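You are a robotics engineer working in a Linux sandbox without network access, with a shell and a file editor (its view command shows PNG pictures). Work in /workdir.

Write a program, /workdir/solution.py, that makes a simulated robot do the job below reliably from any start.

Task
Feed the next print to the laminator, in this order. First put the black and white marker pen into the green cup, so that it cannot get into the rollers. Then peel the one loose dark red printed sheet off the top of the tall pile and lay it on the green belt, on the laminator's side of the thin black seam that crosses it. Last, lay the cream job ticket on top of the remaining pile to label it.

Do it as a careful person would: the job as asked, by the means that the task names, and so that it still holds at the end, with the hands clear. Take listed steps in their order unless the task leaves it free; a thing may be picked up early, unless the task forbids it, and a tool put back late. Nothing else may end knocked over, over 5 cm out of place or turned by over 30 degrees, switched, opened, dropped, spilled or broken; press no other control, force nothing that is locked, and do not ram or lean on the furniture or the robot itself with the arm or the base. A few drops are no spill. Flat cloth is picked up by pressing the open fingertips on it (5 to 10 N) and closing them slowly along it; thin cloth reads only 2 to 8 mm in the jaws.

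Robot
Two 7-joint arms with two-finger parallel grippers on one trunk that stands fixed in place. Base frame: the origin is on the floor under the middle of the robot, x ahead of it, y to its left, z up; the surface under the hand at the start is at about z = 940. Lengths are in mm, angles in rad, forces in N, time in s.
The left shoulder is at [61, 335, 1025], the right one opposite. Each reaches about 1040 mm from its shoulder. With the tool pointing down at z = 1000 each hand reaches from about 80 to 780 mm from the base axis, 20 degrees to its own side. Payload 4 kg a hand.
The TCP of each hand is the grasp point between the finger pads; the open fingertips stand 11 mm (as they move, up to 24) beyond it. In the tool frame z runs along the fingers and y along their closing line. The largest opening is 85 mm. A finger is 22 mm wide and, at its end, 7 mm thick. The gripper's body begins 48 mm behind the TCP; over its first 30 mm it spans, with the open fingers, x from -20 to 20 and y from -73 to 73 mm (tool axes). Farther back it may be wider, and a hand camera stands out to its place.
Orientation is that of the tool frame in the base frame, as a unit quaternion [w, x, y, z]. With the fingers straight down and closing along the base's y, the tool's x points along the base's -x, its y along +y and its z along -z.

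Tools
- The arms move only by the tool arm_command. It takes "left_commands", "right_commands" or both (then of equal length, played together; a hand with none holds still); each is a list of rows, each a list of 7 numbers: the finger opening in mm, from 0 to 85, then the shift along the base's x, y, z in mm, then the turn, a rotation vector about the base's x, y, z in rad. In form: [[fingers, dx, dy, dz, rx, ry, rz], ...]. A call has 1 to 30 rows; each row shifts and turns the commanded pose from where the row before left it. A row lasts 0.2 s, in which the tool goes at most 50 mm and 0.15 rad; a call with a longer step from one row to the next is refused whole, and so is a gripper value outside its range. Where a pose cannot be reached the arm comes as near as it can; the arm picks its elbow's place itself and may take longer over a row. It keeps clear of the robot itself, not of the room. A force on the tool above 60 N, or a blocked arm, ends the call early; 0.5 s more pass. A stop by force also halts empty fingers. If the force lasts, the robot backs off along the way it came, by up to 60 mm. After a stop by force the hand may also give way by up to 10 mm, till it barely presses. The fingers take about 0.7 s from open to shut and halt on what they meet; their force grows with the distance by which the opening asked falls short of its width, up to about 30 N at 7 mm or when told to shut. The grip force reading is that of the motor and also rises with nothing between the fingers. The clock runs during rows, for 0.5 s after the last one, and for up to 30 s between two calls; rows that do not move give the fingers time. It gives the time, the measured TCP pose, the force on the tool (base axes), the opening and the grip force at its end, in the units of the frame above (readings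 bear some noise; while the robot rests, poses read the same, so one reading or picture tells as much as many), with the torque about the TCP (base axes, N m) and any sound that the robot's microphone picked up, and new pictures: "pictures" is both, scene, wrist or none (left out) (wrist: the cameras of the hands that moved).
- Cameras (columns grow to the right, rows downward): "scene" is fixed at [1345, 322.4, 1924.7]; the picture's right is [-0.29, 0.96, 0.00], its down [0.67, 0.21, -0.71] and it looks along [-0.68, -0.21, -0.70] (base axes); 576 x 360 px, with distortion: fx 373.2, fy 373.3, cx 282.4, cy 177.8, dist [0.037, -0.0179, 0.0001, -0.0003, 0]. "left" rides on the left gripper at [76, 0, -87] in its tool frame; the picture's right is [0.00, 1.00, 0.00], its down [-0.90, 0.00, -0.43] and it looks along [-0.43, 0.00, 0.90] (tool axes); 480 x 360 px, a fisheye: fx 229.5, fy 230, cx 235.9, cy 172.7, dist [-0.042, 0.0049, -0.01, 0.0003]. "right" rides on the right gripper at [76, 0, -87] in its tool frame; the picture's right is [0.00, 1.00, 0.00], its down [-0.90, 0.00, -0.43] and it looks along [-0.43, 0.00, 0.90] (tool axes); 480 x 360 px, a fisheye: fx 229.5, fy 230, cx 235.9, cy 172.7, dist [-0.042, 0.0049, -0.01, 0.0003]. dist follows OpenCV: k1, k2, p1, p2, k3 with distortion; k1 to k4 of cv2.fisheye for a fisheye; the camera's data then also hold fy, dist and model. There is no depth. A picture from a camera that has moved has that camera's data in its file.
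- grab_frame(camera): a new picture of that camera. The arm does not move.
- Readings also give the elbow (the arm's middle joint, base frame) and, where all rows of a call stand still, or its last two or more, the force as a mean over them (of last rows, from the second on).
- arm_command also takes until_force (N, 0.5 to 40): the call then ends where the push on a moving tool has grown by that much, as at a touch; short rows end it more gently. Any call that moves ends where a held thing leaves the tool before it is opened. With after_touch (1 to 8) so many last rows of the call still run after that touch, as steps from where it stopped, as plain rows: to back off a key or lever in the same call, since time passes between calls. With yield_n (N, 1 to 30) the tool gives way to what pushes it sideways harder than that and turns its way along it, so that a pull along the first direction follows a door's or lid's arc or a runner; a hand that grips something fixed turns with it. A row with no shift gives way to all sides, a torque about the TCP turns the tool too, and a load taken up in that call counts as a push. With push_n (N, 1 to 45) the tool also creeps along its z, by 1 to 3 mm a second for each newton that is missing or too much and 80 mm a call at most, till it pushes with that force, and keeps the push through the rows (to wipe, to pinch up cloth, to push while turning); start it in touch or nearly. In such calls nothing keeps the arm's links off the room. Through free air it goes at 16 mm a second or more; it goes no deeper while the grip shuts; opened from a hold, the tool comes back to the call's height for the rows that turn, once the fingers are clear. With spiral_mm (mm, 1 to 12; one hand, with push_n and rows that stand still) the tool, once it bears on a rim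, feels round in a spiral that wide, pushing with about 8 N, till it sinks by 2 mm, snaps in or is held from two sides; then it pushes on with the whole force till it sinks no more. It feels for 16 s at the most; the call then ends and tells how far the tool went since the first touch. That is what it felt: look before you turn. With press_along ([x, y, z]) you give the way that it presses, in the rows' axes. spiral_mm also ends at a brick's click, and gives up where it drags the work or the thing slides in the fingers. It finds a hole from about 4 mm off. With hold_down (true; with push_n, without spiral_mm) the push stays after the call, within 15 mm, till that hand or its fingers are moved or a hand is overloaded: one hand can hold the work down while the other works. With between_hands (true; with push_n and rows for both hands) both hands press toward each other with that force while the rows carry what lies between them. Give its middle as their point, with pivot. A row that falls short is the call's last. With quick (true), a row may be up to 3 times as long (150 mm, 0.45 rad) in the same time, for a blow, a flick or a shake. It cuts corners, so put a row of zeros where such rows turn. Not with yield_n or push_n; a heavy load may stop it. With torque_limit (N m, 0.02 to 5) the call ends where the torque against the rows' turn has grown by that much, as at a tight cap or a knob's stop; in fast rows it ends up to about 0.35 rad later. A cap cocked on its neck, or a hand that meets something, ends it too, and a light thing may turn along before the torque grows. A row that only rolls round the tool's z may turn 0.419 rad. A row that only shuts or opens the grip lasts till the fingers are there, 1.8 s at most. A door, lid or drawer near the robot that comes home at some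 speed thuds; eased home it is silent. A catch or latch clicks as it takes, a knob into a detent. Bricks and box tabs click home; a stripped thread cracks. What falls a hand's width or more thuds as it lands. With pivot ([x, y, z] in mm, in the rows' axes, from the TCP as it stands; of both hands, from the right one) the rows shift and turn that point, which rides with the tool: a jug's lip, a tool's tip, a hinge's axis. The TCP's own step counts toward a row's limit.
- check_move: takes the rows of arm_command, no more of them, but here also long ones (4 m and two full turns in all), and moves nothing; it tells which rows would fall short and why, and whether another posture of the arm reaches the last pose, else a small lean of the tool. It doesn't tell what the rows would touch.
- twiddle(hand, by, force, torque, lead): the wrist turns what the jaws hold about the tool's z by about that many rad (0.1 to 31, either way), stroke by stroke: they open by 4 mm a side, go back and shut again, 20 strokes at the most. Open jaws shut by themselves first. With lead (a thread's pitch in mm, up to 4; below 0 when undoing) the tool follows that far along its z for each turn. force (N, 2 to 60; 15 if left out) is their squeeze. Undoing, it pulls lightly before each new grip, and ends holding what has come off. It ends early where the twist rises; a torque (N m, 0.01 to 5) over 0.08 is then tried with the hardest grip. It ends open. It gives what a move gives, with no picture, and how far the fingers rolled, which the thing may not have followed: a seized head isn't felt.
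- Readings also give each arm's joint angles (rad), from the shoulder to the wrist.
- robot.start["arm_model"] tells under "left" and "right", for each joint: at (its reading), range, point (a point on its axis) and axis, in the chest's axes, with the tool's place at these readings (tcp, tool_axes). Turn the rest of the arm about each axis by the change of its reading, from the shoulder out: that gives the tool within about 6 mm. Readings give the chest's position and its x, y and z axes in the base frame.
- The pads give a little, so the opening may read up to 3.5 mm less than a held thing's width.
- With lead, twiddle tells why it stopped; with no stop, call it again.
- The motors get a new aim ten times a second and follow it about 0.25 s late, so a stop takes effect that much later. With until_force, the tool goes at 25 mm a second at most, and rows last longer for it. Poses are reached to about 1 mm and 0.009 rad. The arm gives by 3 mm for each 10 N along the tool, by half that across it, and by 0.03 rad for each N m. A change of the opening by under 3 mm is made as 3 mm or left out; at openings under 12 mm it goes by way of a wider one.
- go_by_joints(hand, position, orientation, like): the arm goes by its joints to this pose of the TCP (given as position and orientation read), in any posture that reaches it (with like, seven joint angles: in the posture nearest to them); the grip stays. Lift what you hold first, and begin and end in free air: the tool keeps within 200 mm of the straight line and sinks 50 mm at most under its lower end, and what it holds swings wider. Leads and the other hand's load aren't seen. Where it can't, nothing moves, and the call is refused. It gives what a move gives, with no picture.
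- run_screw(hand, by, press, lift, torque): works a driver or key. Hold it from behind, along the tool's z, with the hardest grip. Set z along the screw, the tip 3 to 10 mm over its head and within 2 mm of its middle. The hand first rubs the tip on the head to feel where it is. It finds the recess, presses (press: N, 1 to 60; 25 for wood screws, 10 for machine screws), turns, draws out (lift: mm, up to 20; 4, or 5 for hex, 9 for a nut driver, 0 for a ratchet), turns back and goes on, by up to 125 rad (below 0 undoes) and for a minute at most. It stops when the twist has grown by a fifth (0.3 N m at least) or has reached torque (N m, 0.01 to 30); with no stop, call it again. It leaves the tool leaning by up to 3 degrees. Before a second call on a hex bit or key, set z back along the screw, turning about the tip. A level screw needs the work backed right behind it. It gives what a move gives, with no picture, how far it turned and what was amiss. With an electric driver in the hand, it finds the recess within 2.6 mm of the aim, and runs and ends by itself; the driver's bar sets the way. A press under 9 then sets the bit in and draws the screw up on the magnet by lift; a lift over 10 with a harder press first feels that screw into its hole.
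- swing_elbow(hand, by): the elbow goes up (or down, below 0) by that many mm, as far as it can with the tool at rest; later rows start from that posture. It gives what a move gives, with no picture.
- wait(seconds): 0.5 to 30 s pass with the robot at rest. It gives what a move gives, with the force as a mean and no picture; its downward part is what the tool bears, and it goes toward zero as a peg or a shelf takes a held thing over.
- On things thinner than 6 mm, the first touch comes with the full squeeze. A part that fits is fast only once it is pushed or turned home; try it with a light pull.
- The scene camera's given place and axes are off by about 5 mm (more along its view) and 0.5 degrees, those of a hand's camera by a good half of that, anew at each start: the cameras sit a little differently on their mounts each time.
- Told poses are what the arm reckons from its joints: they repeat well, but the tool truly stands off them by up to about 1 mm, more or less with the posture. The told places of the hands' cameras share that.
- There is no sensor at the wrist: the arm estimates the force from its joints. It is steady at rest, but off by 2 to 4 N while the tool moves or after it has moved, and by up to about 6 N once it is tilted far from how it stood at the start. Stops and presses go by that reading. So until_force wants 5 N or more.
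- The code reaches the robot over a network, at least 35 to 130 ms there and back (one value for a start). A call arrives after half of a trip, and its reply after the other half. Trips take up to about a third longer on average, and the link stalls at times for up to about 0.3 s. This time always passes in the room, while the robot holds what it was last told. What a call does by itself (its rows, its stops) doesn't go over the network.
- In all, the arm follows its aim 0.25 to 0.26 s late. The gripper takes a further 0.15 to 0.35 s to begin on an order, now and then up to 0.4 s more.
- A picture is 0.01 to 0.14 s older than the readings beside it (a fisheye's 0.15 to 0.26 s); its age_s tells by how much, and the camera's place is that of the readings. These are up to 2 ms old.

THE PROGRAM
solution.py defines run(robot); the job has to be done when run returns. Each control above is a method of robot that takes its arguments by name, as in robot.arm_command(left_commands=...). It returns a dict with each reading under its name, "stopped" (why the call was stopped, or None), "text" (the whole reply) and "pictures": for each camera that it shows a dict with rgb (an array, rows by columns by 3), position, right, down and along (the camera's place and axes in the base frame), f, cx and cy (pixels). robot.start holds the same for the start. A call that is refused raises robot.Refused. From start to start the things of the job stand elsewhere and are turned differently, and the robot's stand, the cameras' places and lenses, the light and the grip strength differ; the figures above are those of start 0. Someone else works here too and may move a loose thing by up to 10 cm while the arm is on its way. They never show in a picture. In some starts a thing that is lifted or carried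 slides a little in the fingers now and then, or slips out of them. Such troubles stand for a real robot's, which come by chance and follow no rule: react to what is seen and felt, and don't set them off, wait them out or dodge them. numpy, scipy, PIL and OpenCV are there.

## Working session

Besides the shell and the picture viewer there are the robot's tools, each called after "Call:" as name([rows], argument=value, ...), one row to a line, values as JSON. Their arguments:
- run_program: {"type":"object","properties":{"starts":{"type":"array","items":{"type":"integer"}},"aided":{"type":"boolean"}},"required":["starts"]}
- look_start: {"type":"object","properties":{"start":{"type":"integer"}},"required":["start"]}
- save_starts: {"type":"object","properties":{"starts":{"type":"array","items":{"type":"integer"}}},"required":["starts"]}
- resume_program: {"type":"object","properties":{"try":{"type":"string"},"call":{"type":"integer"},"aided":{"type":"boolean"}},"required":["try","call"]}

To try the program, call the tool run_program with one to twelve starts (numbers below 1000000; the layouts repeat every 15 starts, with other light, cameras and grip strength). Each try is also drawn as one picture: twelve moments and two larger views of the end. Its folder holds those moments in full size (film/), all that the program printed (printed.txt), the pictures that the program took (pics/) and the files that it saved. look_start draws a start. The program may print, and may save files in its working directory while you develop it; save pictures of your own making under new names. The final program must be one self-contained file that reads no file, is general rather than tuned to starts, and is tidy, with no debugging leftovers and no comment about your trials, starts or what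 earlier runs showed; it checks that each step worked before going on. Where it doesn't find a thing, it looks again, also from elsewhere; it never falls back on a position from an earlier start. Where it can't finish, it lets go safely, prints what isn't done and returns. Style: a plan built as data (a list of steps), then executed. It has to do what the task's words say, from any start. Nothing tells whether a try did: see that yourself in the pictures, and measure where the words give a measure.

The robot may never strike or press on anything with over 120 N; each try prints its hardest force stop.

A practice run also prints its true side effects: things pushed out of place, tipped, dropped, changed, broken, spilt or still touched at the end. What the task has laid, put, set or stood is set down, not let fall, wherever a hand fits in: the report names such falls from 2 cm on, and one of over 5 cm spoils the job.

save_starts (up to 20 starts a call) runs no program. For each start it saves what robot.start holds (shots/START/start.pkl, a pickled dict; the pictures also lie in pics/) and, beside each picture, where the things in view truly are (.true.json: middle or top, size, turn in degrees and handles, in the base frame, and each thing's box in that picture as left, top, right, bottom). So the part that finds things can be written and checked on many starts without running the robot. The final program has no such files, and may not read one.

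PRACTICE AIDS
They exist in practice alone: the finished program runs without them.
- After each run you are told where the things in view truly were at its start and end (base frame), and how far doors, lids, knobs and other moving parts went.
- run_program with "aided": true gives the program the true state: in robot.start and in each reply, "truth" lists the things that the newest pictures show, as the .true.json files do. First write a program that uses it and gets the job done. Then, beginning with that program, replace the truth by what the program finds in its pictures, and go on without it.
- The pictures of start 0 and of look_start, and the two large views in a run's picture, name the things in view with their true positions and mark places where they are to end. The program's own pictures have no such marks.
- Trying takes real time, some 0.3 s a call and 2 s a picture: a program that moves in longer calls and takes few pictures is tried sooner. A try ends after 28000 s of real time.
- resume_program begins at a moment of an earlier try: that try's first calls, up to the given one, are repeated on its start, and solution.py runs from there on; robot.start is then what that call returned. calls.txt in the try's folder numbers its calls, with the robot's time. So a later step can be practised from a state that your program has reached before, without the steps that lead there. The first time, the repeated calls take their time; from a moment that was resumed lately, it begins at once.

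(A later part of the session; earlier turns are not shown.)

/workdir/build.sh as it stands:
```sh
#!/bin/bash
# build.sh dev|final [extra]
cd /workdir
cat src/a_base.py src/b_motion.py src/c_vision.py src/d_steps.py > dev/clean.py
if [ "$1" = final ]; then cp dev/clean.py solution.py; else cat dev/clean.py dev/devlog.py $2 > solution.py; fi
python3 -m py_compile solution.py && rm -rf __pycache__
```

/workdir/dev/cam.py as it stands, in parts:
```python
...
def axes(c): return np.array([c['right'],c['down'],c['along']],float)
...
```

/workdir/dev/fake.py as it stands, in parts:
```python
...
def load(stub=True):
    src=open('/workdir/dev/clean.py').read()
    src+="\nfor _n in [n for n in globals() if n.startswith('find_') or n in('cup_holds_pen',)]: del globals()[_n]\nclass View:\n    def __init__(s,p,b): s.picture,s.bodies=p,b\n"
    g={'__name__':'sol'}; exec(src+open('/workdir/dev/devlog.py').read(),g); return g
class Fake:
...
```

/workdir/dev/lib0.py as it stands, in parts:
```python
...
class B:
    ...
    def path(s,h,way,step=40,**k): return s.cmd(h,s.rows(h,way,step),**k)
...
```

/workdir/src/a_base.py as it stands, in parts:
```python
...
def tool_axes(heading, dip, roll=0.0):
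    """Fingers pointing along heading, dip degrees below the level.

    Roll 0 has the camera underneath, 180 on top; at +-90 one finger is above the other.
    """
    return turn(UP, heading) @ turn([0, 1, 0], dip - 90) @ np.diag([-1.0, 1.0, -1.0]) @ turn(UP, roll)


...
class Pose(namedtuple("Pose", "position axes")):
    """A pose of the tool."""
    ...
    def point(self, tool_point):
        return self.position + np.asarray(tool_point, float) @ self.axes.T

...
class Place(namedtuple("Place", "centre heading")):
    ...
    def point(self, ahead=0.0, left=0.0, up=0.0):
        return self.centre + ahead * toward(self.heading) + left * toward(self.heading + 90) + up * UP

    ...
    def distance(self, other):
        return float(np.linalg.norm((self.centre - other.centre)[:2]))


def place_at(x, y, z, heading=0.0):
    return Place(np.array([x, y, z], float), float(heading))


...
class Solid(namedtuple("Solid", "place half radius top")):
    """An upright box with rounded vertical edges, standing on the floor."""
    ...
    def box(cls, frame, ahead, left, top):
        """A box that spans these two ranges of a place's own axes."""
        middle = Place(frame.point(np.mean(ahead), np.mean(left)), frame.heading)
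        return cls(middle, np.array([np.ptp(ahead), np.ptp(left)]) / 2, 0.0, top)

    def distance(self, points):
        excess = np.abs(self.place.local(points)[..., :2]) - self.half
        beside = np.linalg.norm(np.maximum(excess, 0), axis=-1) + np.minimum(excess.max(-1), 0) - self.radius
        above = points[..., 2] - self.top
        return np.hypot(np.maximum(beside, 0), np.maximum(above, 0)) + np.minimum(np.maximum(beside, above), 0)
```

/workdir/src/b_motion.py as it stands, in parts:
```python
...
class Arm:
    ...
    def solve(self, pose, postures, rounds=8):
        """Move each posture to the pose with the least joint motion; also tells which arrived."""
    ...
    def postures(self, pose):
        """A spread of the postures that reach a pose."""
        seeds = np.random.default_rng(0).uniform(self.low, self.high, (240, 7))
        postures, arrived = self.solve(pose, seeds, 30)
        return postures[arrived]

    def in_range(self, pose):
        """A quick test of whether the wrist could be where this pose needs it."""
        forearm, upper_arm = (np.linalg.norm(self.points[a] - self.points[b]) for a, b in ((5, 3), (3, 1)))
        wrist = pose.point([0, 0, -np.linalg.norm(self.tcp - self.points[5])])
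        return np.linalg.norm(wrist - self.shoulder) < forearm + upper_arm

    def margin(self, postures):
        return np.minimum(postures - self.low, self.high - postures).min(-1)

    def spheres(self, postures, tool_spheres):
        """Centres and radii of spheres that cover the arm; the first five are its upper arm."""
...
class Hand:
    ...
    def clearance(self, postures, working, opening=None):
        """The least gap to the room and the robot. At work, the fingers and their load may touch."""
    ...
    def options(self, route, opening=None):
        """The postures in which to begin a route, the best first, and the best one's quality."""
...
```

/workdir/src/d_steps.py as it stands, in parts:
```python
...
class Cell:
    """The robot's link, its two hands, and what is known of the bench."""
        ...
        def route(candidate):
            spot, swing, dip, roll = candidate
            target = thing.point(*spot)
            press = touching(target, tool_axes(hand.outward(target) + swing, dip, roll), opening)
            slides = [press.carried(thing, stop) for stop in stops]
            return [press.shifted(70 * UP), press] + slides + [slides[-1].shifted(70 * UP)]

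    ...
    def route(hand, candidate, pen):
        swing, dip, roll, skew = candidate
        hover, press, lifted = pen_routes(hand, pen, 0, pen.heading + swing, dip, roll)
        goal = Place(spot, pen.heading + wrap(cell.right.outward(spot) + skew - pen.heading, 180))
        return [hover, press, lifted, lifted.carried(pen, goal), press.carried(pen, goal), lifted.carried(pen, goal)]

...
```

```bash
cd /workdir && cat dev/devlog.py && cat dev/fake.py && cat dev/cam.py dev/mos.py
```

```text
# ======== development wrapper (not part of the final program)
import pickle, time as _time, os, sys
np.set_printoptions(precision=1, suppress=True, linewidth=170)
TRUTH = {}
LOG = []
NOW = {}
def _note(reply):
    for t in reply.get('truth', []) or []:
        n = t['name']
        if n in ('marker pen', 'green plastic cup', 'job ticket', 'printed sheet', 'water bottle') and (n not in TRUTH or np.abs(np.subtract(t['centre'], TRUTH[n]['centre'])).max() > 1.5):
            print('      truth', n, t['centre'], t.get('yaw', ''), t.get('tilt', ''), t.get('top_z', ''), t.get('lies_open', ''))
        TRUTH[n] = t
_call = Cell.call
def _traced(self, control, **a):
    _call(self, control, **a)
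    r = self.reply; h = a.get('hand') or ('left' if 'left_commands' in a else 'right')
    NOW['n'] = NOW.get('n', 0) + 1
    opts = {k: v for k, v in a.items() if k in ('until_force', 'push_n', 'pictures')}
    extra = [l[:150] for l in r['text'].split('\n') if not l.startswith(('left_', 'right_', 'time', 'chest')) and 'joints allow' not in l and 'as was asked' not in l]
    dev = ' like%.2f' % np.abs(np.subtract(a['like'], r[h + '_joint angles'])).max() if 'like' in a else ''
    hand = getattr(self, h)
    print(f"   #{NOW['n']} {r['time']:.1f} {control[:3]} {h[0]} p={r[h+'_position']} F={r[h+'_wrist_force']} w={r[h+'_width']} q={np.round(r[h+'_joint angles'],1).tolist()} clr={hand.clearance(hand.posture, True)[0]:.0f}{dev} {opts or ''} {'STOP' if r['stopped'] else ''} {extra or ''}")
    _note(r)
Cell.call = _traced
_view = Cell.view
VIEWS = []
def _logged_view(self, picture):
    v = _view(self, picture); v.index = len(VIEWS)
    VIEWS.append(dict(picture=picture, bodies=v.bodies, truth=dict(TRUTH), action=NOW.get('action'), poses={h.side: tuple(h.pose) for h in self.hands}, loads={h.side: h.load for h in self.hands}, openings={h.side: h.opening for h in self.hands}))
    return v
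Cell.view = _logged_view
def _P(t, dz=None):
    if 'own_corners' in t:
        c = np.array(t['own_corners']); e = c[1] - c[0], c[2] - c[1]
        return Place(c.mean(0), wrap(heading_of(max(e, key=np.linalg.norm)), 180))
    return Place(np.array(t['centre']), t.get('yaw', 0))
def _at(p, z): return Place(np.r_[p.centre[:2], z], p.heading)
def _belt():
    t = TRUTH['feed belt']['top']; return place_at(t[0] - 312, t[1] - 198, BENCH_Z)
def _flat(n, z): return _at(_P(TRUTH[n]), z) if abs(TRUTH[n]['centre'][2] - z) < 15 else None
STUBS = dict(
    find_sheet=lambda v, z, *a, **k: _flat('printed sheet', z), find_ticket=lambda v, z, *a, **k: _flat('job ticket', z),
    find_belt=lambda *a: _belt(), find_bench_edge=lambda *a: Place(_belt().point(-248), 0.0),
    find_bottle=lambda *a: _at(_P(TRUTH['water bottle']), BENCH_Z), find_cup=lambda *a, **k: _at(_P(TRUTH['green plastic cup']), BENCH_Z),
    find_pen=lambda *a, **k: _flat('marker pen', BENCH_Z + PEN_RADIUS),
    cup_holds_pen=lambda *a: _P(TRUTH['marker pen']).distance(_P(TRUTH['green plastic cup'])) < 30)
def _wrap(name):
    real = globals().get(name)
    def f(views, *a, **k):
        t0 = _time.time(); out = (real or STUBS[name])(views, *a, **k)
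        idx = [v.index for v in (views if isinstance(views, list) else [views])]
        LOG.append((name, idx, [(x.centre, x.heading) if isinstance(x, Place) else x for x in a], k))
        err = ''
        if real and TRUTH and name in STUBS and isinstance(out, Place):
            try:
                s = STUBS[name](views, *a, **k); err = f'ERR {(out.centre - s.centre)[:2]} {wrap(out.heading - s.heading, 180):.1f}'
            except Exception: err = 'ERR no truth'
        print('   ', name, idx, (out.centre, round(float(out.heading), 1)) if isinstance(out, Place) else out, err, '%.1fs' % (_time.time() - t0))
        return out
    globals()[name] = f
for _n in set(STUBS) | {n for n in list(globals()) if n.startswith('find_')}: _wrap(_n)
def _act(f):
    def g(cell):
        NOW['action'] = f.__name__; print(f.__name__); return f(cell)
    return g
PLAN = [s._replace(actions=[_act(a) for a in s.actions], check=_act(s.check)) for s in PLAN]
_run = run
def run(robot):
    _note(robot.start); t0 = _time.time()
    try: _run(robot)
    finally:
        if not getattr(robot, 'fake', False): pickle.dump((VIEWS, LOG), open('log.pkl', 'wb'))
        print('wall %.0f cpu %.0f' % (_time.time() - t0, _time.process_time()))
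"""Kinematic stand-in for the robot, to check reach and clearance of the plans offline."""
import sys, pickle, json, copy, io, contextlib, numpy as np
sys.path.insert(0,'/workdir/dev')
def load(stub=True):
    src=open('/workdir/dev/clean.py').read()
    src+="\nfor _n in [n for n in globals() if n.startswith('find_') or n in('cup_holds_pen',)]: del globals()[_n]\nclass View:\n    def __init__(s,p,b): s.picture,s.bodies=p,b\n"
    g={'__name__':'sol'}; exec(src+open('/workdir/dev/devlog.py').read(),g); return g
class Fake:
    fake=True
    class Refused(Exception): pass
    def __init__(s,g,start,pen=None,cup=None,ticket=None):
        s.g=g; d=pickle.load(open(f'/workdir/shots/{start}/start.pkl','rb')); s.start=d; s.t=0
        s.T={t['name']:t for c in('left','right','scene') for t in json.load(open(f'/workdir/shots/{start}/pics/000_{c}.true.json'))['things']}
        if pen: s.T['marker pen'].update(centre=[pen[0],pen[1],949.],yaw=pen[2])
        if cup: s.T['green plastic cup'].update(centre=[cup[0],cup[1],1015.])
        if ticket:
            c=np.array(s.T['job ticket']['own_corners']); m=c.mean(0); c=(c-m)@g['turn']([0,0,1],ticket[2]).T+m+[ticket[0],ticket[1],0]
            s.T['job ticket'].update(own_corners=c.tolist(),centre=c.mean(0).tolist())
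        d['truth']=copy.deepcopy(list(s.T.values()))
        s.arm={h:g['Arm'](d['arm_model'][h],np.array(d['chest position'])) for h in('left','right')}
        s.q={h:np.array(d[h+'_joint angles']) for h in s.arm}; s.w={h:85. for h in s.arm}; s.held=None
    def pose(s,h):
        p,R=s.arm[h].forward(s.q[h])[:2]; return p[0],R[0]
    def reply(s,stopped=None):
        r={'stopped':stopped,'text':'','time':s.t,'truth':copy.deepcopy(list(s.T.values())),'pictures':{'left':None,'right':None,'scene':None}}
        for h in s.arm:
            p,R=s.pose(h); r[h+'_position']=p.round(1).tolist(); r[h+'_orientation']=np.roll(s.g['Rotation'].from_matrix(R).as_quat(),1).tolist()
            r[h+'_joint angles']=s.q[h].tolist(); r[h+'_width']=s.w[h]; r[h+'_wrist_force']=0
        return r
    def pts(s,n):
        t=s.T[n]
        if 'own_corners' in t: return np.array(t['own_corners'])
        return np.array(t['centre'])+np.outer([-1,1],s.g['toward'](t['yaw']))*67
    def put(s,n,P):
        t=s.T[n]; t['centre']=P.mean(0).round(1).tolist()
        if 'own_corners' in t: t['own_corners']=P.tolist()
        else: t['yaw']=round(s.g['heading_of'](P[1]-P[0]))
    def nearest(s,p):
        if np.linalg.norm(p-s.T['marker pen']['centre'])<90 and p[2]<1000: return 'marker pen'
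        return 'job ticket' if np.linalg.norm(p-s.T['job ticket']['centre'])<130 else 'printed sheet'
    def grab_frame(s,camera): return s.reply()
    def go_by_joints(s,hand,position,orientation,like):
        s.t+=.5+np.abs(s.q[hand]-like).max()/.36; s.q[hand]=np.array(like); return s.reply()
    def arm_command(s,left_commands=None,right_commands=None,until_force=None,push_n=None,**k):
        g=s.g; h='left' if left_commands else 'right'; rows=left_commands or right_commands; p,R=s.pose(h); stop=None
        if push_n: n=s.nearest(p); rel=(s.pts(n)-p)@R
        for r in rows:
            assert np.linalg.norm(r[1:4])<=50 and np.linalg.norm(r[4:])<=.15
            if r[0]==0 and s.w[h]>20:
                n_=s.nearest(p); s.held=(h,n_,(s.pts(n_)-p)@R,p.copy(),R.copy()); s.w[h]=17. if n_=='marker pen' else 1.6
            elif r[0]>0:
                if s.held and s.held[0]==h:
                    _,n_,rel_,p0,R0=s.held; P=p+rel_@R.T; s.held=None
                    if n_!='marker pen':
                        a=g['heading_of'](R[:,2])-g['heading_of'](R0[:,2]); P=p+rel_@(g['turn']([0,0,1],a)@R0).T; P[:,2]=1161 if p[2]>1100 else 940
                    s.put(n_,P)
                s.w[h]=r[0]
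            p=p+r[1:4]; R=g['Rotation'].from_rotvec(r[4:]).as_matrix()@R; s.t+=.2
            q,ok=s.arm[h].solve(g['Pose'](p,R),s.q[h],20); s.q[h]=q[0]
            if until_force:
                low=(p+R@[0,0,g['tip_reach'](s.w[h])])[2]-11*abs(R[2,0])
                if low<(1160 if p[2]>1150 else 940)+(3 if s.held else 0): stop='force'; break
        if push_n: s.put(n,p+rel@R.T)
        s.t+=.5; return s.reply(stop)
def attempt(start,verbose=False,**k):
    g=load(); f=Fake(g,start,**k); out=io.StringIO()
    with contextlib.redirect_stdout(out): g['run'](f)
    o=out.getvalue()
    if verbose: print(o)
    import re
    clr=min(int(x) for x in re.findall(r'clr=(-?\d+)',o))
    return f"start {start} {k or ''} t={f.t:.0f} minclr={clr} joints={o.count(' go_ ')} "+' | '.join(l for l in o.split('\n') if ': ' in l and not l.startswith((' ','Done')) or l.startswith('wall'))
if __name__=='__main__':
    for a in sys.argv[1:]: print(attempt(int(a),len(sys.argv)==2),flush=True)
import numpy as np, cv2, json
from scipy.spatial.transform import Rotation as Rot
np.set_printoptions(precision=1, suppress=True, linewidth=160)
def load(p):
    p=p[:-4] if p.endswith('.png') else p
    d=json.load(open(p+'.json')); d['rgb']=cv2.imread(p+'.png')[...,::-1].copy(); return d
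def axes(c): return np.array([c['right'],c['down'],c['along']],float)
def K(c): return np.array([[c['f'],0,c['cx']],[0,c['fy'],c['cy']],[0,0,1.]])
def proj(c,P):
    P=np.asarray(P,float); X=(P-np.array(c['position']))@axes(c).T
    d=np.array(c['dist'],float)
    if c['model']=='fisheye':
        r=np.hypot(X[...,0],X[...,1])+1e-9; t=np.arctan2(r,X[...,2])
        td=t*(1+d[0]*t**2+d[1]*t**4+d[2]*t**6+d[3]*t**8); x=X[...,0]/r*td; y=X[...,1]/r*td
    else:
        z=np.maximum(X[...,2],1e-3); a=X[...,0]/z; b=X[...,1]/z; r2=np.minimum(a*a+b*b,2); k=1+d[0]*r2+d[1]*r2**2+d[4]*r2**3
        x=a*k+2*d[2]*a*b+d[3]*(r2+2*a*a); y=b*k+d[2]*(r2+2*b*b)+2*d[3]*a*b
    return np.stack([x*c['f']+c['cx'],y*c['fy']+c['cy']],-1)
def ray(c,uv):
    uv=np.asarray(uv,float).reshape(-1,1,2); d=np.array(c['dist'],float)
    n=(cv2.fisheye.undistortPoints(uv,K(c),d) if c['model']=='fisheye' else cv2.undistortPoints(uv,K(c),d)).reshape(-1,2)
    v=np.c_[n,np.ones(len(n))]@axes(c); return v/np.linalg.norm(v,axis=1,keepdims=True)
def onz(c,uv,z):
    v=ray(c,uv); p=np.array(c['position']); return p+v*((z-p[2])/v[:,2])[:,None]
def tri(obs):
    A=np.zeros((3,3));b=np.zeros(3)
    for c,uv in obs:
        v=ray(c,uv)[0]; M=np.eye(3)-np.outer(v,v); A+=M; b+=M@np.array(c['position'])
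    return np.linalg.solve(A,b)
def top(c,z,x0,x1,y0,y1,res=1.):
    X,Y=np.meshgrid(np.arange(x0,x1,res),np.arange(y0,y1,res),indexing='ij')
    uv=proj(c,np.stack([X,Y,np.full_like(X,z)],-1)).astype(np.float32)
    return cv2.remap(c['rgb'],uv[...,0],uv[...,1],cv2.INTER_CUBIC)
import sys,cv2,numpy as np
# mos.py out ncol scale files...
out,nc,sc=sys.argv[1],int(sys.argv[2]),float(sys.argv[3]); fs=sys.argv[4:]
ims=[cv2.imread(f) for f in fs]
H=max(i.shape[0] for i in ims);W=max(i.shape[1] for i in ims)
T=[]
for f,i in zip(fs,ims):
    t=np.zeros((H,W,3),np.uint8); t[:i.shape[0],:i.shape[1]]=i
    t=cv2.resize(t,None,fx=sc,fy=sc,interpolation=cv2.INTER_CUBIC if sc>1 else cv2.INTER_AREA)
    p=f.split('/'); cv2.putText(t,(p[1] if len(p)>2 else '')+' '+p[-1][:-4],(3,12),0,.42,(0,255,255),1); T.append(t)
while len(T)%nc: T.append(np.zeros_like(T[0]))
cv2.imwrite(out,np.vstack([np.hstack(T[i:i+nc]) for i in range(0,len(T),nc)]))
```

```bash
cd /workdir && ./build.sh dev && cat > dev/dbg.py <<'EOF'
import sys; sys.path.insert(0,'dev')
from fake import *
def explain(g,hand,route,opening=None,posture=None):
    """per waypoint: best margins"""
    arm=hand.arm
    P=arm.postures(route[0]) if posture is None else np.atleast_2d(posture)
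    print('n postures',len(P),[arm.in_range(p) for p in route])
    for i,(a,b) in enumerate(zip(route,route[1:])):
        n,sh,sp=g['steps_between'](a,b,25,.15); ok=np.ones(len(P),bool)
        for s in range(1,n+1):
            pose=g['Pose'](a.position+s*sh,g['Rotation'].from_rotvec(s*sp).as_matrix()@a.axes)
            P,arr=arm.solve(pose,P); ok&=arr
        gap=hand.clearance(P,True,opening); m=arm.margin(P)
        k=np.argmax(np.where(ok,np.minimum(gap/45,m/.35),-9))
        c,r=arm.spheres(P[k],g['gripper_spheres'](opening or hand.opening)[6:])
        worst=min(((s.distance(c)-r).min(),n,int((s.distance(c)-r).argmin())) for n,s in hand.cell.solids.items())
        print(i+1,b.position,b.axes[:,2].round(2).tolist(),'arrived',ok.sum(),'gap %.0f margin %.2f'%(gap[k],m[k]),P[k].round(1).tolist(),worst)
if __name__=='__main__':
    g=load(); f=Fake(g,int(sys.argv[1]))
    ch=g['Hand'].choose
    def choose(self,c,route_of,opening=None):
        c=list(c); r=ch(self,c,route_of,opening)
        if r is None:
            for x in c[:2]: print(x); explain(g,self,route_of(x),opening)
        return r
    g['Hand'].choose=choose
    g['run'](f)
EOF
OMP_NUM_THREADS=1 python3 dev/dbg.py 0 | cut -c1-220
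```

```text
      truth marker pen [593.0, -3.0, 949.0] 15.0 0  
      truth green plastic cup [465.0, -203.0, 1015.0] 24.0 0  
      truth printed sheet [576.0, 448.0, 1161.0]   1161.0 1.0
      truth job ticket [300.0, -230.0, 940.0]   940.0 1.0
      truth water bottle [495.0, -335.0, 1056.0] -90.0 0  
raise_hands
   #1 1.7 arm l p=[617.2, 193.8, 1269.7] F=0 w=85.0 q=[-0.0, 0.3, -0.5, 0.9, 0.2, 1.4, 2.8] clr=254   ['']
   #2 3.4 arm r p=[373.6, -335.3, 1270.0] F=0 w=85.0 q=[1.4, -0.5, 0.5, 1.5, 0.7, 1.7, 2.4] clr=189   ['']
map_bench
   #3 5.1 go_ l p=[350.0, 200.0, 1330.0] F=0 w=85.0 q=[-0.3, -0.1, -0.7, 1.0, 0.1, 1.9, 2.7] clr=50 like0.00   ['']
   #4 5.8 arm l p=[350.0, 200.0, 1330.0] F=0 w=85.0 q=[-0.3, -0.1, -0.7, 1.0, 0.1, 1.9, 2.7] clr=50 {'pictures': 'wrist'}  ['']
   #5 21.6 go_ l p=[300.0, 450.0, 1320.0] F=0 w=85.0 q=[-0.6, -0.2, 0.0, 1.2, -0.1, 1.8, -2.8] clr=58 like0.00   ['']
   #6 22.3 arm l p=[300.0, 450.0, 1320.0] F=0 w=85.0 q=[-0.6, -0.2, 0.0, 1.2, -0.1, 1.8, -2.8] clr=58 {'pictures': 'wrist'}  ['']
   #7 24.1 go_ r p=[290.0, -330.0, 1300.0] F=0 w=85.0 q=[0.9, -0.4, 0.4, 1.3, 0.3, 1.9, 2.8] clr=53 like0.00   ['']
   #8 24.8 arm r p=[290.0, -330.0, 1300.0] F=0 w=85.0 q=[0.9, -0.4, 0.4, 1.3, 0.3, 1.9, 2.8] clr=53 {'pictures': 'wrist'}  ['']
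   #9 28.3 go_ r p=[317.6, -225.9, 1338.6] F=0 w=85.0 q=[-0.1, -0.2, -0.6, 1.2, 0.2, 1.8, 2.7] clr=48 like0.00   ['']
   #10 31.8 go_ r p=[408.5, -171.0, 1331.4] F=0 w=85.0 q=[-1.2, -0.1, -1.6, 1.0, 0.1, 1.7, 2.7] clr=50 like0.00   ['']
   #11 33.3 go_ r p=[420.0, -130.0, 1330.0] F=0 w=85.0 q=[-1.5, -0.1, -2.0, 1.0, 0.1, 1.7, 2.7] clr=48 like0.00   ['']
   #12 34.0 arm r p=[420.0, -130.0, 1330.0] F=0 w=85.0 q=[-1.5, -0.1, -2.0, 1.0, 0.1, 1.7, 2.7] clr=48 {'pictures': 'wrist'}  ['']
    find_sheet [0, 1, 2, 3] (array([ 576.,  448., 1160.]), -1.5)  0.0s
    find_belt [0, 1, 2, 3] (array([ 398., -139.,  940.]), 0.0)  0.0s
    find_bench_edge [0, 1, 2, 3] (array([ 150., -139.,  940.]), 0.0)  0.0s
    find_bottle [0, 1, 2, 3] (array([ 495., -335.,  940.]), -90.0)  0.0s
    find_cup [0, 1, 2, 3] (array([ 465., -203.,  940.]), 24.0)  0.0s
    find_pen [0, 1, 2, 3] (array([593.,  -3., 949.]), 15.0)  0.0s
<lambda>
Done: survey the bench
locate_pen
bring_pen_into_reach
take_pen
   #13 35.1 arm r p=[420.0, -130.0, 1330.0] F=0 w=40.0 q=[-1.5, -0.1, -2.0, 1.0, 0.1, 1.7, 2.7] clr=90   ['']
   #14 40.0 arm r p=[533.2, -19.0, 1023.1] F=0 w=40.0 q=[-1.6, -0.5, -2.1, 2.0, -0.9, 0.1, 0.4] clr=57   ['']
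   #15 40.7 arm r p=[533.2, -19.0, 1023.1] F=0 w=40.0 q=[-1.6, -0.5, -2.1, 2.0, -0.9, 0.1, 0.4] clr=57 {'pictures': 'wrist'}  ['']
    find_pen [4] (array([593.,  -3., 949.]), 15.0)  0.0s
   #16 42.0 arm r p=[533.2, -19.0, 972.1] F=0 w=40.0 q=[-2.0, -0.4, -2.5, 2.1, -0.8, -0.2, 0.4] clr=44   ['']
   #17 43.1 arm r p=[533.2, -18.9, 961.7] F=0 w=40.0 q=[-2.0, -0.4, -2.6, 2.1, -0.8, -0.2, 0.4] clr=34 {'until_force': 5} STOP ['']
   #18 44.0 arm r p=[533.2, -18.9, 964.7] F=0 w=40.0 q=[-2.0, -0.4, -2.6, 2.1, -0.8, -0.2, 0.4] clr=37   ['']
   #19 45.1 arm r p=[533.2, -18.9, 964.7] F=0 w=17.0 q=[-2.0, -0.4, -2.6, 2.1, -0.8, -0.2, 0.4] clr=37   ['']
   #20 46.6 arm r p=[533.2, -19.0, 1033.0] F=0 w=17.0 q=[-1.5, -0.5, -2.0, 2.0, -0.9, 0.2, 0.5] clr=46   ['']
stand_pen_in_cup
   #21 49.6 go_ r p=[599.3, -140.5, 1356.7] F=0 w=17.0 q=[-1.3, -0.0, -1.9, 1.6, -1.8, -0.6, 0.3] clr=145 like0.00   ['']
   #22 52.6 go_ r p=[471.4, -196.3, 1245.0] F=0 w=17.0 q=[-1.0, 0.5, -1.8, 1.3, -2.7, -1.4, 0.2] clr=127 like0.00   ['']
   #23 53.3 arm r p=[471.4, -196.3, 1245.0] F=0 w=17.0 q=[-1.0, 0.5, -1.8, 1.3, -2.7, -1.4, 0.2] clr=127 {'pictures': 'wrist'}  ['']
    find_cup [5] (array([ 465., -203.,  940.]), 24.0)  0.0s
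   #24 55.4 arm r p=[468.6, -199.2, 1130.0] F=0 w=17.0 q=[-1.1, 0.5, -1.8, 1.7, -2.7, -1.1, 0.1] clr=46   ['']
   #25 57.9 arm r p=[464.6, -203.6, 1082.0] F=0 w=17.0 q=[-1.1, 0.6, -1.8, 1.8, -2.6, -1.0, 0.1] clr=18 {'until_force': 5}  ['']
   #26 59.0 arm r p=[464.6, -203.6, 1082.0] F=0 w=30.0 q=[-1.1, 0.6, -1.8, 1.8, -2.6, -1.0, 0.1] clr=18   ['']
      truth marker pen [466.9, -200.8, 1018.3] -133 0  
   #27 60.7 arm r p=[464.6, -203.6, 1152.0] F=0 w=30.0 q=[-1.2, 0.5, -1.9, 1.6, -2.7, -1.2, 0.1] clr=50   ['']
pen_is_in_cup
   #28 61.7 go_ r p=[475.8, -154.4, 1164.2] F=0 w=30.0 q=[-1.0, 0.4, -1.8, 1.6, -2.7, -1.1, 0.2] clr=96 like0.00   ['']
   #29 65.1 go_ r p=[442.6, -163.7, 1223.7] F=0 w=30.0 q=[0.0, 0.2, -0.7, 1.1, -2.8, -1.7, 0.5] clr=133 like0.00   ['']
   #30 65.8 arm r p=[442.6, -163.7, 1223.7] F=0 w=30.0 q=[0.0, 0.2, -0.7, 1.1, -2.8, -1.7, 0.5] clr=133 {'pictures': 'wrist'}  ['']
    find_cup [6] (array([ 465., -203.,  940.]), 24.0)  0.0s
    cup_holds_pen [6] True  0.0s
Done: put the marker pen into the cup
slide_sheet_over_edge
   #31 66.9 arm l p=[300.0, 450.0, 1320.0] F=0 w=70.0 q=[-0.6, -0.2, 0.0, 1.2, -0.1, 1.8, -2.8] clr=149   ['']
   #32 69.5 go_ l p=[393.5, 492.8, 1261.7] F=0 w=70.0 q=[0.1, 0.1, 0.8, 1.2, -0.3, 1.8, -2.7] clr=133 like0.00   ['']
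   #33 72.1 go_ l p=[472.2, 452.7, 1248.7] F=0 w=70.0 q=[0.7, 0.3, 1.6, 1.1, -0.5, 1.8, -2.7] clr=121 like0.00   ['']
   #34 72.8 arm l p=[472.2, 452.7, 1248.7] F=0 w=70.0 q=[0.7, 0.3, 1.6, 1.1, -0.5, 1.8, -2.7] clr=121 {'pictures': 'wrist'}  ['']
    find_sheet [7] (array([ 576.,  448., 1160.]), -1.5)  0.0s
   #35 74.1 arm l p=[472.1, 452.7, 1189.8] F=0 w=70.0 q=[0.9, 0.3, 1.7, 1.4, -0.4, 1.6, -2.7] clr=62   ['']
   #36 75.4 arm l p=[472.2, 452.7, 1175.3] F=0 w=70.0 q=[0.9, 0.3, 1.7, 1.4, -0.4, 1.5, -2.7] clr=47 {'until_force': 5} STOP ['']
   #37 77.3 arm l p=[470.7, 404.8, 1175.4] F=0 w=70.0 q=[1.1, 0.3, 1.8, 1.4, -0.4, 1.5, -2.8] clr=47 {'push_n': 6}  ['']
      truth printed sheet [574.7, 400.0, 1160.5]   1161.0 1.0
   #38 78.6 arm l p=[470.9, 404.7, 1248.7] F=0 w=70.0 q=[0.9, 0.3, 1.7, 1.2, -0.4, 1.7, -2.8] clr=121   ['']
   #39 81.4 go_ l p=[399.4, 475.0, 1255.5] F=0 w=70.0 q=[0.2, 0.1, 0.9, 1.2, -0.3, 1.8, -2.8] clr=127 like0.00   ['']
   #40 84.2 go_ l p=[300.0, 450.0, 1320.0] F=0 w=70.0 q=[-0.6, -0.2, 0.0, 1.2, -0.1, 1.8, -2.8] clr=149 like0.00   ['']
   #41 84.9 arm l p=[300.0, 450.0, 1320.0] F=0 w=70.0 q=[-0.6, -0.2, 0.0, 1.2, -0.1, 1.8, -2.8] clr=149 {'pictures': 'wrist'}  ['']
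    find_sheet [8] (array([ 574.7,  400. , 1160. ]), -1.5)  0.0s
peel_sheet_onto_belt
(0, -90)
n postures 150 [np.True_, np.True_, np.True_, np.True_, np.True_, np.True_, np.True_, np.True_, np.True_, np.True_]
1 [ 570.1  228.7 1160. ] [0.03, 1.0, -0.09] arrived 140 gap 65 margin 1.22 [0.2, 0.8, -0.6, 1.3, -1.4, 0.8, 0.5] (np.float64(65.30540532615755), 'pile', 16)
2 [ 570.1  228.7 1200. ] [0.03, 0.91, -0.42] arrived 92 gap 82 margin 0.92 [0.1, 0.9, -1.1, 1.0, -0.1, 0.8, -0.6] (np.float64(81.78090774082699), 'pile', 16)
3 [ 623.9   97.2 1190. ] [0.02, 0.97, -0.26] arrived 87 gap 100 margin 0.80 [0.2, 0.7, -0.1, 1.1, -1.3, 1.2, 0.2] (np.float64(100.25184516379286), 'bottle_neck', 8)
4 [ 665.2   -3.9 1120. ] [0.01, 0.98, -0.17] arrived 120 gap 26 margin 0.21 [0.4, 0.9, 0.7, 1.2, 1.2, -1.8, -2.8] (np.float64(26.455750800060983), 'bottle_neck', 8)
5 [ 685.9  -54.5 1080. ] [0.0, 0.87, -0.5] arrived 112 gap 50 margin 0.54 [0.1, 0.9, 0.1, 0.9, -1.2, 1.5, 0.2] (np.float64(49.82925987080753), 'bottle_neck', 8)
6 [ 705.2 -101.6 1010. ] [0.0, 0.77, -0.64] arrived 110 gap 22 margin 0.22 [-0.4, 1.2, -1.3, 0.8, -2.8, -1.3, 2.8] (np.float64(21.9234766770536), 'small_things', 14)
7 [ 708.  -108.4  982. ] [0.0, 0.79, -0.62] arrived 101 gap -9 margin 0.38 [0.2, 1.0, 0.6, 0.9, -1.4, 1.7, 0.4] (np.float64(-9.220607325048718), 'small_things', 14)
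8 [ 708.  -146.4 1004. ] [0.0, 0.79, -0.62] arrived 95 gap 13 margin 0.42 [-0.3, 1.5, -2.3, 0.8, -1.9, -1.6, 2.5] (np.float64(12.779392674950373), 'small_things', 14)
9 [ 708.  -146.4 1064. ] [0.0, 0.79, -0.62] arrived 100 gap 57 margin 0.58 [-0.4, 1.2, -1.4, 0.7, 0.3, 1.5, -0.3] (np.float64(57.405041400648656), 'bottle_neck', 7)
(0, 90)
n postures 153 [np.True_, np.True_, np.True_, np.True_, np.True_, np.True_, np.True_, np.True_, np.True_, np.True_]
1 [ 570.1  228.7 1160. ] [0.03, 1.0, -0.09] arrived 145 gap 65 margin 1.18 [0.1, 0.9, -0.8, 1.3, 1.9, -0.7, 0.5] (np.float64(65.30540532615821), 'pile', 16)
2 [ 570.1  228.7 1200. ] [0.03, 0.91, -0.42] arrived 82 gap 82 margin 0.82 [0.7, 0.7, 0.4, 1.0, 1.7, -1.2, -0.1] (np.float64(81.78090774082604), 'pile', 16)
3 [ 623.9   97.2 1190. ] [0.02, 0.97, -0.26] arrived 91 gap 104 margin 0.71 [0.3, 0.7, 0.1, 1.1, 1.7, -1.3, 0.2] (np.float64(103.87175682294546), 'bench', 0)
4 [ 665.2   -3.9 1120. ] [0.01, 0.98, -0.17] arrived 123 gap 27 margin 0.20 [-2.8, -0.9, -2.4, 1.1, -1.9, 1.8, -2.8] (np.float64(26.719075834190335), 'bottle_neck', 8)
5 [ 685.9  -54.5 1080. ] [0.0, 0.87, -0.5] arrived 116 gap 49 margin 0.49 [0.1, 0.9, 0.3, 0.9, 1.9, -1.5, 0.2] (np.float64(49.471410436436315), 'bottle_neck', 7)
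6 [ 705.2 -101.6 1010. ] [0.0, 0.77, -0.64] arrived 113 gap 22 margin 0.46 [-0.3, 1.4, -1.8, 0.8, 0.8, 1.4, 2.6] (np.float64(21.923476677053827), 'small_things', 15)
7 [ 708.  -108.4  982. ] [0.0, 0.79, -0.62] arrived 111 gap -9 margin 0.22 [-0.4, 1.3, -1.3, 0.9, -2.8, -1.2, -0.3] (np.float64(-9.220607325048604), 'small_things', 15)
8 [ 708.  -146.4 1004. ] [0.0, 0.79, -0.62] arrived 102 gap 13 margin 0.21 [-0.0, 1.0, 0.3, 0.8, -1.1, 1.6, -2.8] (np.float64(12.779392674950373), 'small_things', 15)
9 [ 708.  -146.4 1064. ] [0.0, 0.79, -0.62] arrived 99 gap 57 margin 0.51 [-0.4, 1.3, -1.7, 0.7, -2.5, -1.5, -0.4] (np.float64(57.00351232500246), 'bottle_neck', 7)
lay the printed sheet on the belt: there is no way from the pile to the belt
Not done: lay the printed sheet on the belt; lay the job ticket on the pile
wall 3 cpu 4
```

View /workdir/start0/pics/000_scene.png

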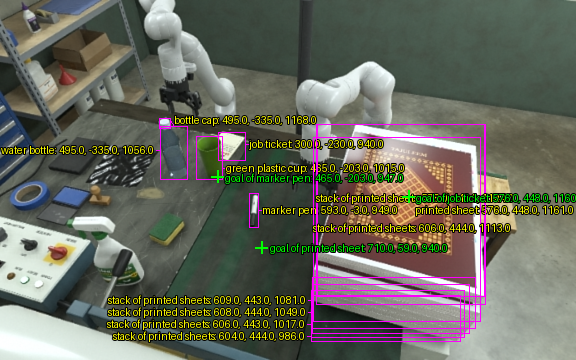

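```bash
cd /workdir && python3 - <<'EOF'
import json,glob
for s in range(15):
    T={t['name']:t for c in('left','right','scene') for t in json.load(open(f'shots/{s}/pics/000_{c}.true.json'))['things']}
    b=T['feed belt']['top']; dx,dy=b[0]-710,b[1]-59
    f=lambda n:(round(T[n]['centre'][0]-dx),round(T[n]['centre'][1]-dy),T[n].get('yaw'))
    print(s,(dx,dy),'cup',f('green plastic cup'),'pen',f('marker pen'),'ticket',f('job ticket'),'bottle',f('water bottle'),'sheet',f('printed sheet'))
print(list(T))
for n in T:
    if 'stack' not in n: print(T[n])
EOF
ls runs runs/004 runs/004/* | head -60
```

```text
0 (0.0, 0.0) cup (465, -203, 24.0) pen (593, -3, 15.0) ticket (300, -230, None) bottle (495, -335, -90.0) sheet (576, 448, None)
1 (50.0, 0.0) cup (622, -366, 27.0) pen (527, 152, 27.0) ticket (300, -230, None) bottle (495, -335, -90.0) sheet (577, 447, None)
2 (0.0, 0.0) cup (528, -189, -85.0) pen (668, 98, -61.0) ticket (300, -230, None) bottle (495, -335, -90.0) sheet (576, 448, None)
3 (0.0, -50.0) cup (526, -186, -113.0) pen (666, 169, -75.0) ticket (300, -230, None) bottle (495, -335, -90.0) sheet (576, 448, None)
4 (0.0, 0.0) cup (452, -219, 156.0) pen (655, 110, -4.0) ticket (300, -230, None) bottle (495, -335, -90.0) sheet (576, 448, None)
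5 (0.0, 0.0) cup (633, -354, -129.0) pen (590, -32, 139.0) ticket (300, -230, None) bottle (495, -335, -90.0) sheet (576, 448, None)
6 (0.0, 0.0) cup (599, -245, -20.0) pen (704, 0, 175.0) ticket (300, -230, None) bottle (495, -335, -90.0) sheet (576, 448, None)
7 (0.0, 0.0) cup (609, -324, 56.0) pen (665, 141, 137.0) ticket (300, -230, None) bottle (495, -335, -90.0) sheet (576, 448, None)
8 (0.0, 0.0) cup (583, -220, -122.0) pen (567, -19, -90.0) ticket (300, -230, None) bottle (495, -335, -90.0) sheet (576, 448, None)
9 (50.0, -50.0) cup (618, -231, -97.0) pen (642, -8, 57.0) ticket (300, -230, None) bottle (495, -335, -90.0) sheet (576, 448, None)
10 (0.0, 0.0) cup (495, -174, 95.0) pen (633, 38, -44.0) ticket (300, -230, None) bottle (495, -335, -90.0) sheet (576, 448, None)
11 (0.0, 0.0) cup (554, -197, -176.0) pen (570, 139, -80.0) ticket (300, -230, None) bottle (495, -335, -90.0) sheet (576, 448, None)
12 (0.0, -50.0) cup (493, -187, -38.0) pen (460, 203, 30.0) ticket (300, -230, None) bottle (495, -335, -90.0) sheet (576, 448, None)
13 (0.0, 0.0) cup (510, -182, 26.0) pen (494, -52, -39.0) ticket (300, -230, None) bottle (495, -335, -90.0) sheet (576, 448, None)
14 (0.0, -50.0) cup (503, -237, 15.0) pen (715, -11, -153.0) ticket (300, -230, None) bottle (495, -335, -90.0) sheet (576, 448, None)
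['marker pen', 'green plastic cup', 'printed sheet', 'feed belt', 'job ticket', 'top print stack', 'bottle cap', 'water bottle', 'emergency stop', 'speed knob', 'green start button', 'red stop button', 'paper slip', 'stack of printed sheets', 'paper flake', 'flattened black plastic bag']
{'name': 'marker pen', 'centre': [715.0, -61.0, 949.0], 'size': [135.0, 20.0, 18.0], 'yaw': -153.0, 'tilt': 0, 'foot_top_z': [940.0, 958.0], 'box': [166, 247, 193, 290]}
{'name': 'green plastic cup', 'centre': [503.0, -287.0, 1015.0], 'size': [83.0, 81.0, 150.0], 'yaw': 15.0, 'tilt': 0, 'foot_top_z': [940.0, 1090.0], 'box': [166, 147, 196, 199]}
{'name': 'printed sheet', 'centre': [576.0, 398.0, 1161.0], 'corners': [[841.0, 576.0, 1161.0], [321.0, 590.0, 1161.0], [311.0, 220.0, 1160.0], [831.0, 206.0, 1160.0]], 'top_z': 1161.0, 'own_corners': [[321.0, 590.0, 1161.0], [311.0, 220.0, 1160.0], [831.0, 206.0, 1160.0], [841.0, 576.0, 1161.0]], 'lies_open': 1.0, 'box': [210, 176, 512, 363]}
{'name': 'feed belt', 'top': [710.0, 9.0, 940.0], 'size': [396.0, 600.0], 'yaw': -90.0}
{'name': 'job ticket', 'centre': [300.0, -280.0, 940.0], 'corners': [[379.0, -236.0, 940.0], [232.0, -220.0, 940.0], [221.0, -324.0, 940.0], [368.0, -340.0, 940.0]], 'top_z': 940.0, 'own_corners': [[232.0, -220.0, 940.0], [221.0, -324.0, 940.0], [368.0, -340.0, 940.0], [379.0, -236.0, 940.0]], 'lies_open': 1.0, 'box': [208, 150, 260, 181]}
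{'name': 'bottle cap', 'centre': [495.0, -385.0, 1168.0], 'size': [33.0, 33.0, 16.0], 'yaw': -90.0, 'tilt': 0, 'foot_top_z': [1160.0, 1176.0], 'box': [151, 114, 164, 125]}
{'name': 'water bottle', 'centre': [495.0, -385.0, 1056.0], 'size': [68.0, 68.0, 233.0], 'yaw': -90.0, 'tilt': 0, 'foot_top_z': [940.0, 1173.0], 'box': [150, 121, 174, 185]}
{'name': 'emergency stop', 'centre': [282.0, 499.0, 969.0], 'handles': [[282.0, 499.0, 974.0]], 'moves': 'slides', 'axis': [0.0, 0.0, -1.0], 'now': 0.0, 'shut_open': [0.0, 7.0]}
{'name': 'speed knob', 'centre': [286.0, 566.0, 950.0], 'handles': [[286.0, 566.0, 954.0]], 'moves': 'turns', 'axis': [0.0, 0.0, -1.0], 'pivot': [286.0, 566.0, 941.0], 'now': 0.0, 'shut_open': [-135.0, 135.0]}
{'name': 'green start button', 'centre': [343.0, 566.0, 955.0], 'handles': [[343.0, 566.0, 961.0]], 'moves': 'slides', 'axis': [0.0, 0.0, -1.0], 'now': -0.0, 'shut_open': [0.0, 5.0]}
{'name': 'red stop button', 'centre': [343.0, 509.0, 955.0], 'handles': [[343.0, 509.0, 961.0]], 'moves': 'slides', 'axis': [0.0, 0.0, -1.0], 'now': -0.0, 'shut_open': [0.0, 5.0]}
{'name': 'paper slip', 'centre': [259.0, 338.0, 940.0], 'corners': [[265.0, 318.0, 940.0], [265.0, 358.0, 940.0], [254.0, 358.0, 940.0], [254.0, 318.0, 940.0]], 'top_z': 940.0, 'own_corners': [[254.0, 358.0, 940.0], [254.0, 318.0, 940.0], [265.0, 318.0, 940.0], [265.0, 358.0, 940.0]], 'lies_open': 1.0}
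{'name': 'paper flake', 'centre': [225.0, 762.0, 860.0], 'corners': [[234.0, 764.0, 860.0], [217.0, 767.0, 860.0], [216.0, 761.0, 860.0], [233.0, 758.0, 860.0]], 'top_z': 860.0, 'own_corners': [[217.0, 767.0, 860.0], [216.0, 761.0, 860.0], [233.0, 758.0, 860.0], [234.0, 764.0, 860.0]], 'lies_open': 1.0}
{'name': 'flattened black plastic bag', 'centre': [522.0, -600.0, 943.0], 'corners': [[638.0, -683.0, 940.0], [608.0, -490.0, 948.0], [407.0, -517.0, 940.0], [437.0, -710.0, 948.0]], 'top_z': 948.0, 'own_corners': [[407.0, -517.0, 940.0], [437.0, -710.0, 948.0], [638.0, -683.0, 940.0], [608.0, -490.0, 948.0]], 'lies_open': 0.97, 'box': [78, 133, 157, 180]}
runs:
002_start0
003_start0
004_start0
005_start0
005_start2ls: cannot access 'runs/004': No such file or directory
ls: cannot access 'runs/004/*': No such file or directory
```

```bash
cd /workdir && cat > dev/poses.py <<'EOF'
import sys; sys.path.insert(0,'dev')
from fake import *
g=load(); globals().update({k:g[k] for k in('Pose','tool_axes','Solid','place_at','Cell')})
f=Fake(g,0); cell=Cell(f)
cell.solids["bench"] = Solid.box(place_at(0, 0, 0), (150, 2000), (-2000, 2000), 1180)
for side,xy,hd in (('left',(290,450),0),('left',(330,150),-15),('right',(250,-280),10),('right',(380,-60),15)):
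  h=getattr(cell,side)
  for z in (1280,1340,1400):
    for dip in (40,50,60):
        p=Pose(np.array([*xy,z],float),tool_axes(hd,dip,180))
        P,q=h.options([p])
        if len(P): print(side,xy,z,dip,'q %.2f'%q,P[0].round(1).tolist(),'clr %.0f'%h.clearance(P[0],False)[0],'cam',p.point([76,0,-87]))
print(f.start['arm_model']['right']['range'])
EOF
OMP_NUM_THREADS=1 python3 dev/poses.py
```

```text
left (290, 450) 1280 40 q 1.00 [-1.0, -0.5, 0.2, 1.8, -0.7, 1.5, 1.2] clr 66 cam [ 272.2  450.  1394.1]
left (290, 450) 1280 50 q 1.00 [-0.9, -0.4, 0.2, 1.6, -0.5, 1.5, 1.0] clr 67 cam [ 292.3  450.  1395.5]
left (290, 450) 1280 60 q 1.00 [-0.9, -0.4, 0.1, 1.5, -0.4, 1.7, 0.8] clr 63 cam [ 312.3  450.  1393.3]
left (290, 450) 1340 40 q 1.00 [-0.7, -0.5, 0.3, 1.6, -0.6, 1.5, 0.9] clr 72 cam [ 272.2  450.  1454.1]
left (290, 450) 1340 50 q 1.00 [-0.7, -0.4, 0.2, 1.4, -0.5, 1.7, 0.8] clr 67 cam [ 292.3  450.  1455.5]
left (290, 450) 1340 60 q 0.84 [-0.1, -0.4, 0.4, 1.3, -0.1, 1.7, 0.4] clr 69 cam [ 312.3  450.  1453.3]
left (290, 450) 1400 40 q 1.00 [-0.7, -0.4, 0.3, 1.3, -0.6, 1.7, 0.8] clr 68 cam [ 272.2  450.  1514.1]
left (290, 450) 1400 50 q 0.89 [0.3, -0.5, 0.4, 1.1, 0.1, 1.7, 0.2] clr 73 cam [ 292.3  450.  1515.5]
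left (290, 450) 1400 60 q 0.20 [0.3, -0.3, 0.6, 0.9, 0.0, 1.9, 0.3] clr 61 cam [ 312.3  450.  1513.3]
left (330, 150) 1280 40 q 1.00 [-0.8, -0.8, -0.4, 1.8, -0.8, 1.3, 0.5] clr 87 cam [ 312.8  154.6 1394.1]
left (330, 150) 1280 50 q 1.00 [-0.8, -0.7, -0.5, 1.6, -0.6, 1.5, 0.4] clr 81 cam [ 332.2  149.4 1395.5]
left (330, 150) 1280 60 q 1.00 [-0.8, -0.5, -0.6, 1.4, -0.5, 1.6, 0.3] clr 73 cam [ 351.6  144.2 1393.3]
left (330, 150) 1340 40 q 1.00 [-0.7, -0.7, -0.4, 1.5, -0.7, 1.4, 0.4] clr 64 cam [ 312.8  154.6 1454.1]
left (330, 150) 1340 50 q 1.00 [-0.7, -0.5, -0.5, 1.4, -0.5, 1.6, 0.3] clr 52 cam [ 332.2  149.4 1455.5]
left (330, 150) 1340 60 q 1.00 [-0.6, -0.3, -0.7, 1.2, -0.3, 1.7, 0.0] clr 56 cam [ 351.6  144.2 1453.3]
left (330, 150) 1400 40 q 0.80 [-0.6, -0.6, -0.4, 1.3, -0.5, 1.5, 0.2] clr 38 cam [ 312.8  154.6 1514.1]
left (330, 150) 1400 50 q 0.71 [-0.7, -0.4, -0.6, 1.1, -0.4, 1.7, 0.1] clr 34 cam [ 332.2  149.4 1515.5]
left (330, 150) 1400 60 q 0.41 [-0.4, -0.1, -0.9, 0.8, 0.0, 1.9, -0.2] clr 46 cam [ 351.6  144.2 1513.3]
right (250, -280) 1280 40 q 1.00 [-0.1, -0.8, -0.0, 1.8, -0.2, 1.3, 0.2] clr 88 cam [ 232.5 -283.1 1394.1]
right (250, -280) 1280 50 q 1.00 [-0.0, -0.7, -0.0, 1.7, -0.1, 1.4, 0.1] clr 88 cam [ 252.3 -279.6 1395.5]
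right (250, -280) 1280 60 q 1.00 [0.4, -0.6, -0.0, 1.6, 0.1, 1.6, -0.2] clr 79 cam [ 272.  -276.1 1393.3]
right (250, -280) 1340 40 q 1.00 [-0.1, -0.7, -0.0, 1.6, -0.2, 1.4, 0.2] clr 97 cam [ 232.5 -283.1 1454.1]
right (250, -280) 1340 50 q 1.00 [0.1, -0.6, -0.0, 1.5, -0.0, 1.6, -0.0] clr 87 cam [ 252.3 -279.6 1455.5]
right (250, -280) 1340 60 q 0.73 [0.2, -0.5, -0.0, 1.3, 0.0, 1.8, -0.0] clr 77 cam [ 272.  -276.1 1453.3]
right (250, -280) 1400 40 q 1.00 [0.1, -0.6, -0.0, 1.4, -0.1, 1.5, 0.0] clr 90 cam [ 232.5 -283.1 1514.1]
right (250, -280) 1400 50 q 0.79 [0.2, -0.5, -0.1, 1.2, 0.0, 1.8, -0.1] clr 78 cam [ 252.3 -279.6 1515.5]
right (250, -280) 1400 60 q 0.11 [0.2, -0.4, -0.1, 1.0, 0.0, 2.0, -0.1] clr 68 cam [ 272.  -276.1 1513.3]
right (380, -60) 1280 40 q 1.00 [2.5, 0.7, 2.5, 1.7, -0.6, 1.1, 0.2] clr 63 cam [ 362.8  -64.6 1394.1]
right (380, -60) 1280 50 q 1.00 [2.3, 0.6, 2.4, 1.5, -0.6, 1.4, 0.2] clr 55 cam [ 382.2  -59.4 1395.5]
right (380, -60) 1280 60 q 1.00 [2.3, 0.4, 2.1, 1.3, -0.4, 1.5, -0.0] clr 56 cam [ 401.6  -54.2 1393.3]
right (380, -60) 1340 40 q 0.45 [2.2, 0.7, 2.6, 1.4, -0.8, 1.4, 0.3] clr 25 cam [ 362.8  -64.6 1454.1]
right (380, -60) 1340 50 q 0.41 [2.3, 0.5, 2.3, 1.2, -0.5, 1.5, 0.1] clr 23 cam [ 382.2  -59.4 1455.5]
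right (380, -60) 1340 60 q 0.89 [2.2, 0.3, 1.9, 1.0, -0.2, 1.7, -0.2] clr 41 cam [ 401.6  -54.2 1453.3]
right (380, -60) 1400 60 q 0.29 [1.4, 0.2, 0.9, 0.6, 0.0, 1.9, -0.3] clr 30 cam [ 401.6  -54.2 1513.3]
[[-3.05433, 3.05433], [-2.19911, 2.19911], [-3.05433, 3.05433], [0.03491, 2.53073], [-3.05433, 3.05433], [-2.04204, 2.04204], [-3.05433, 3.05433]]
```

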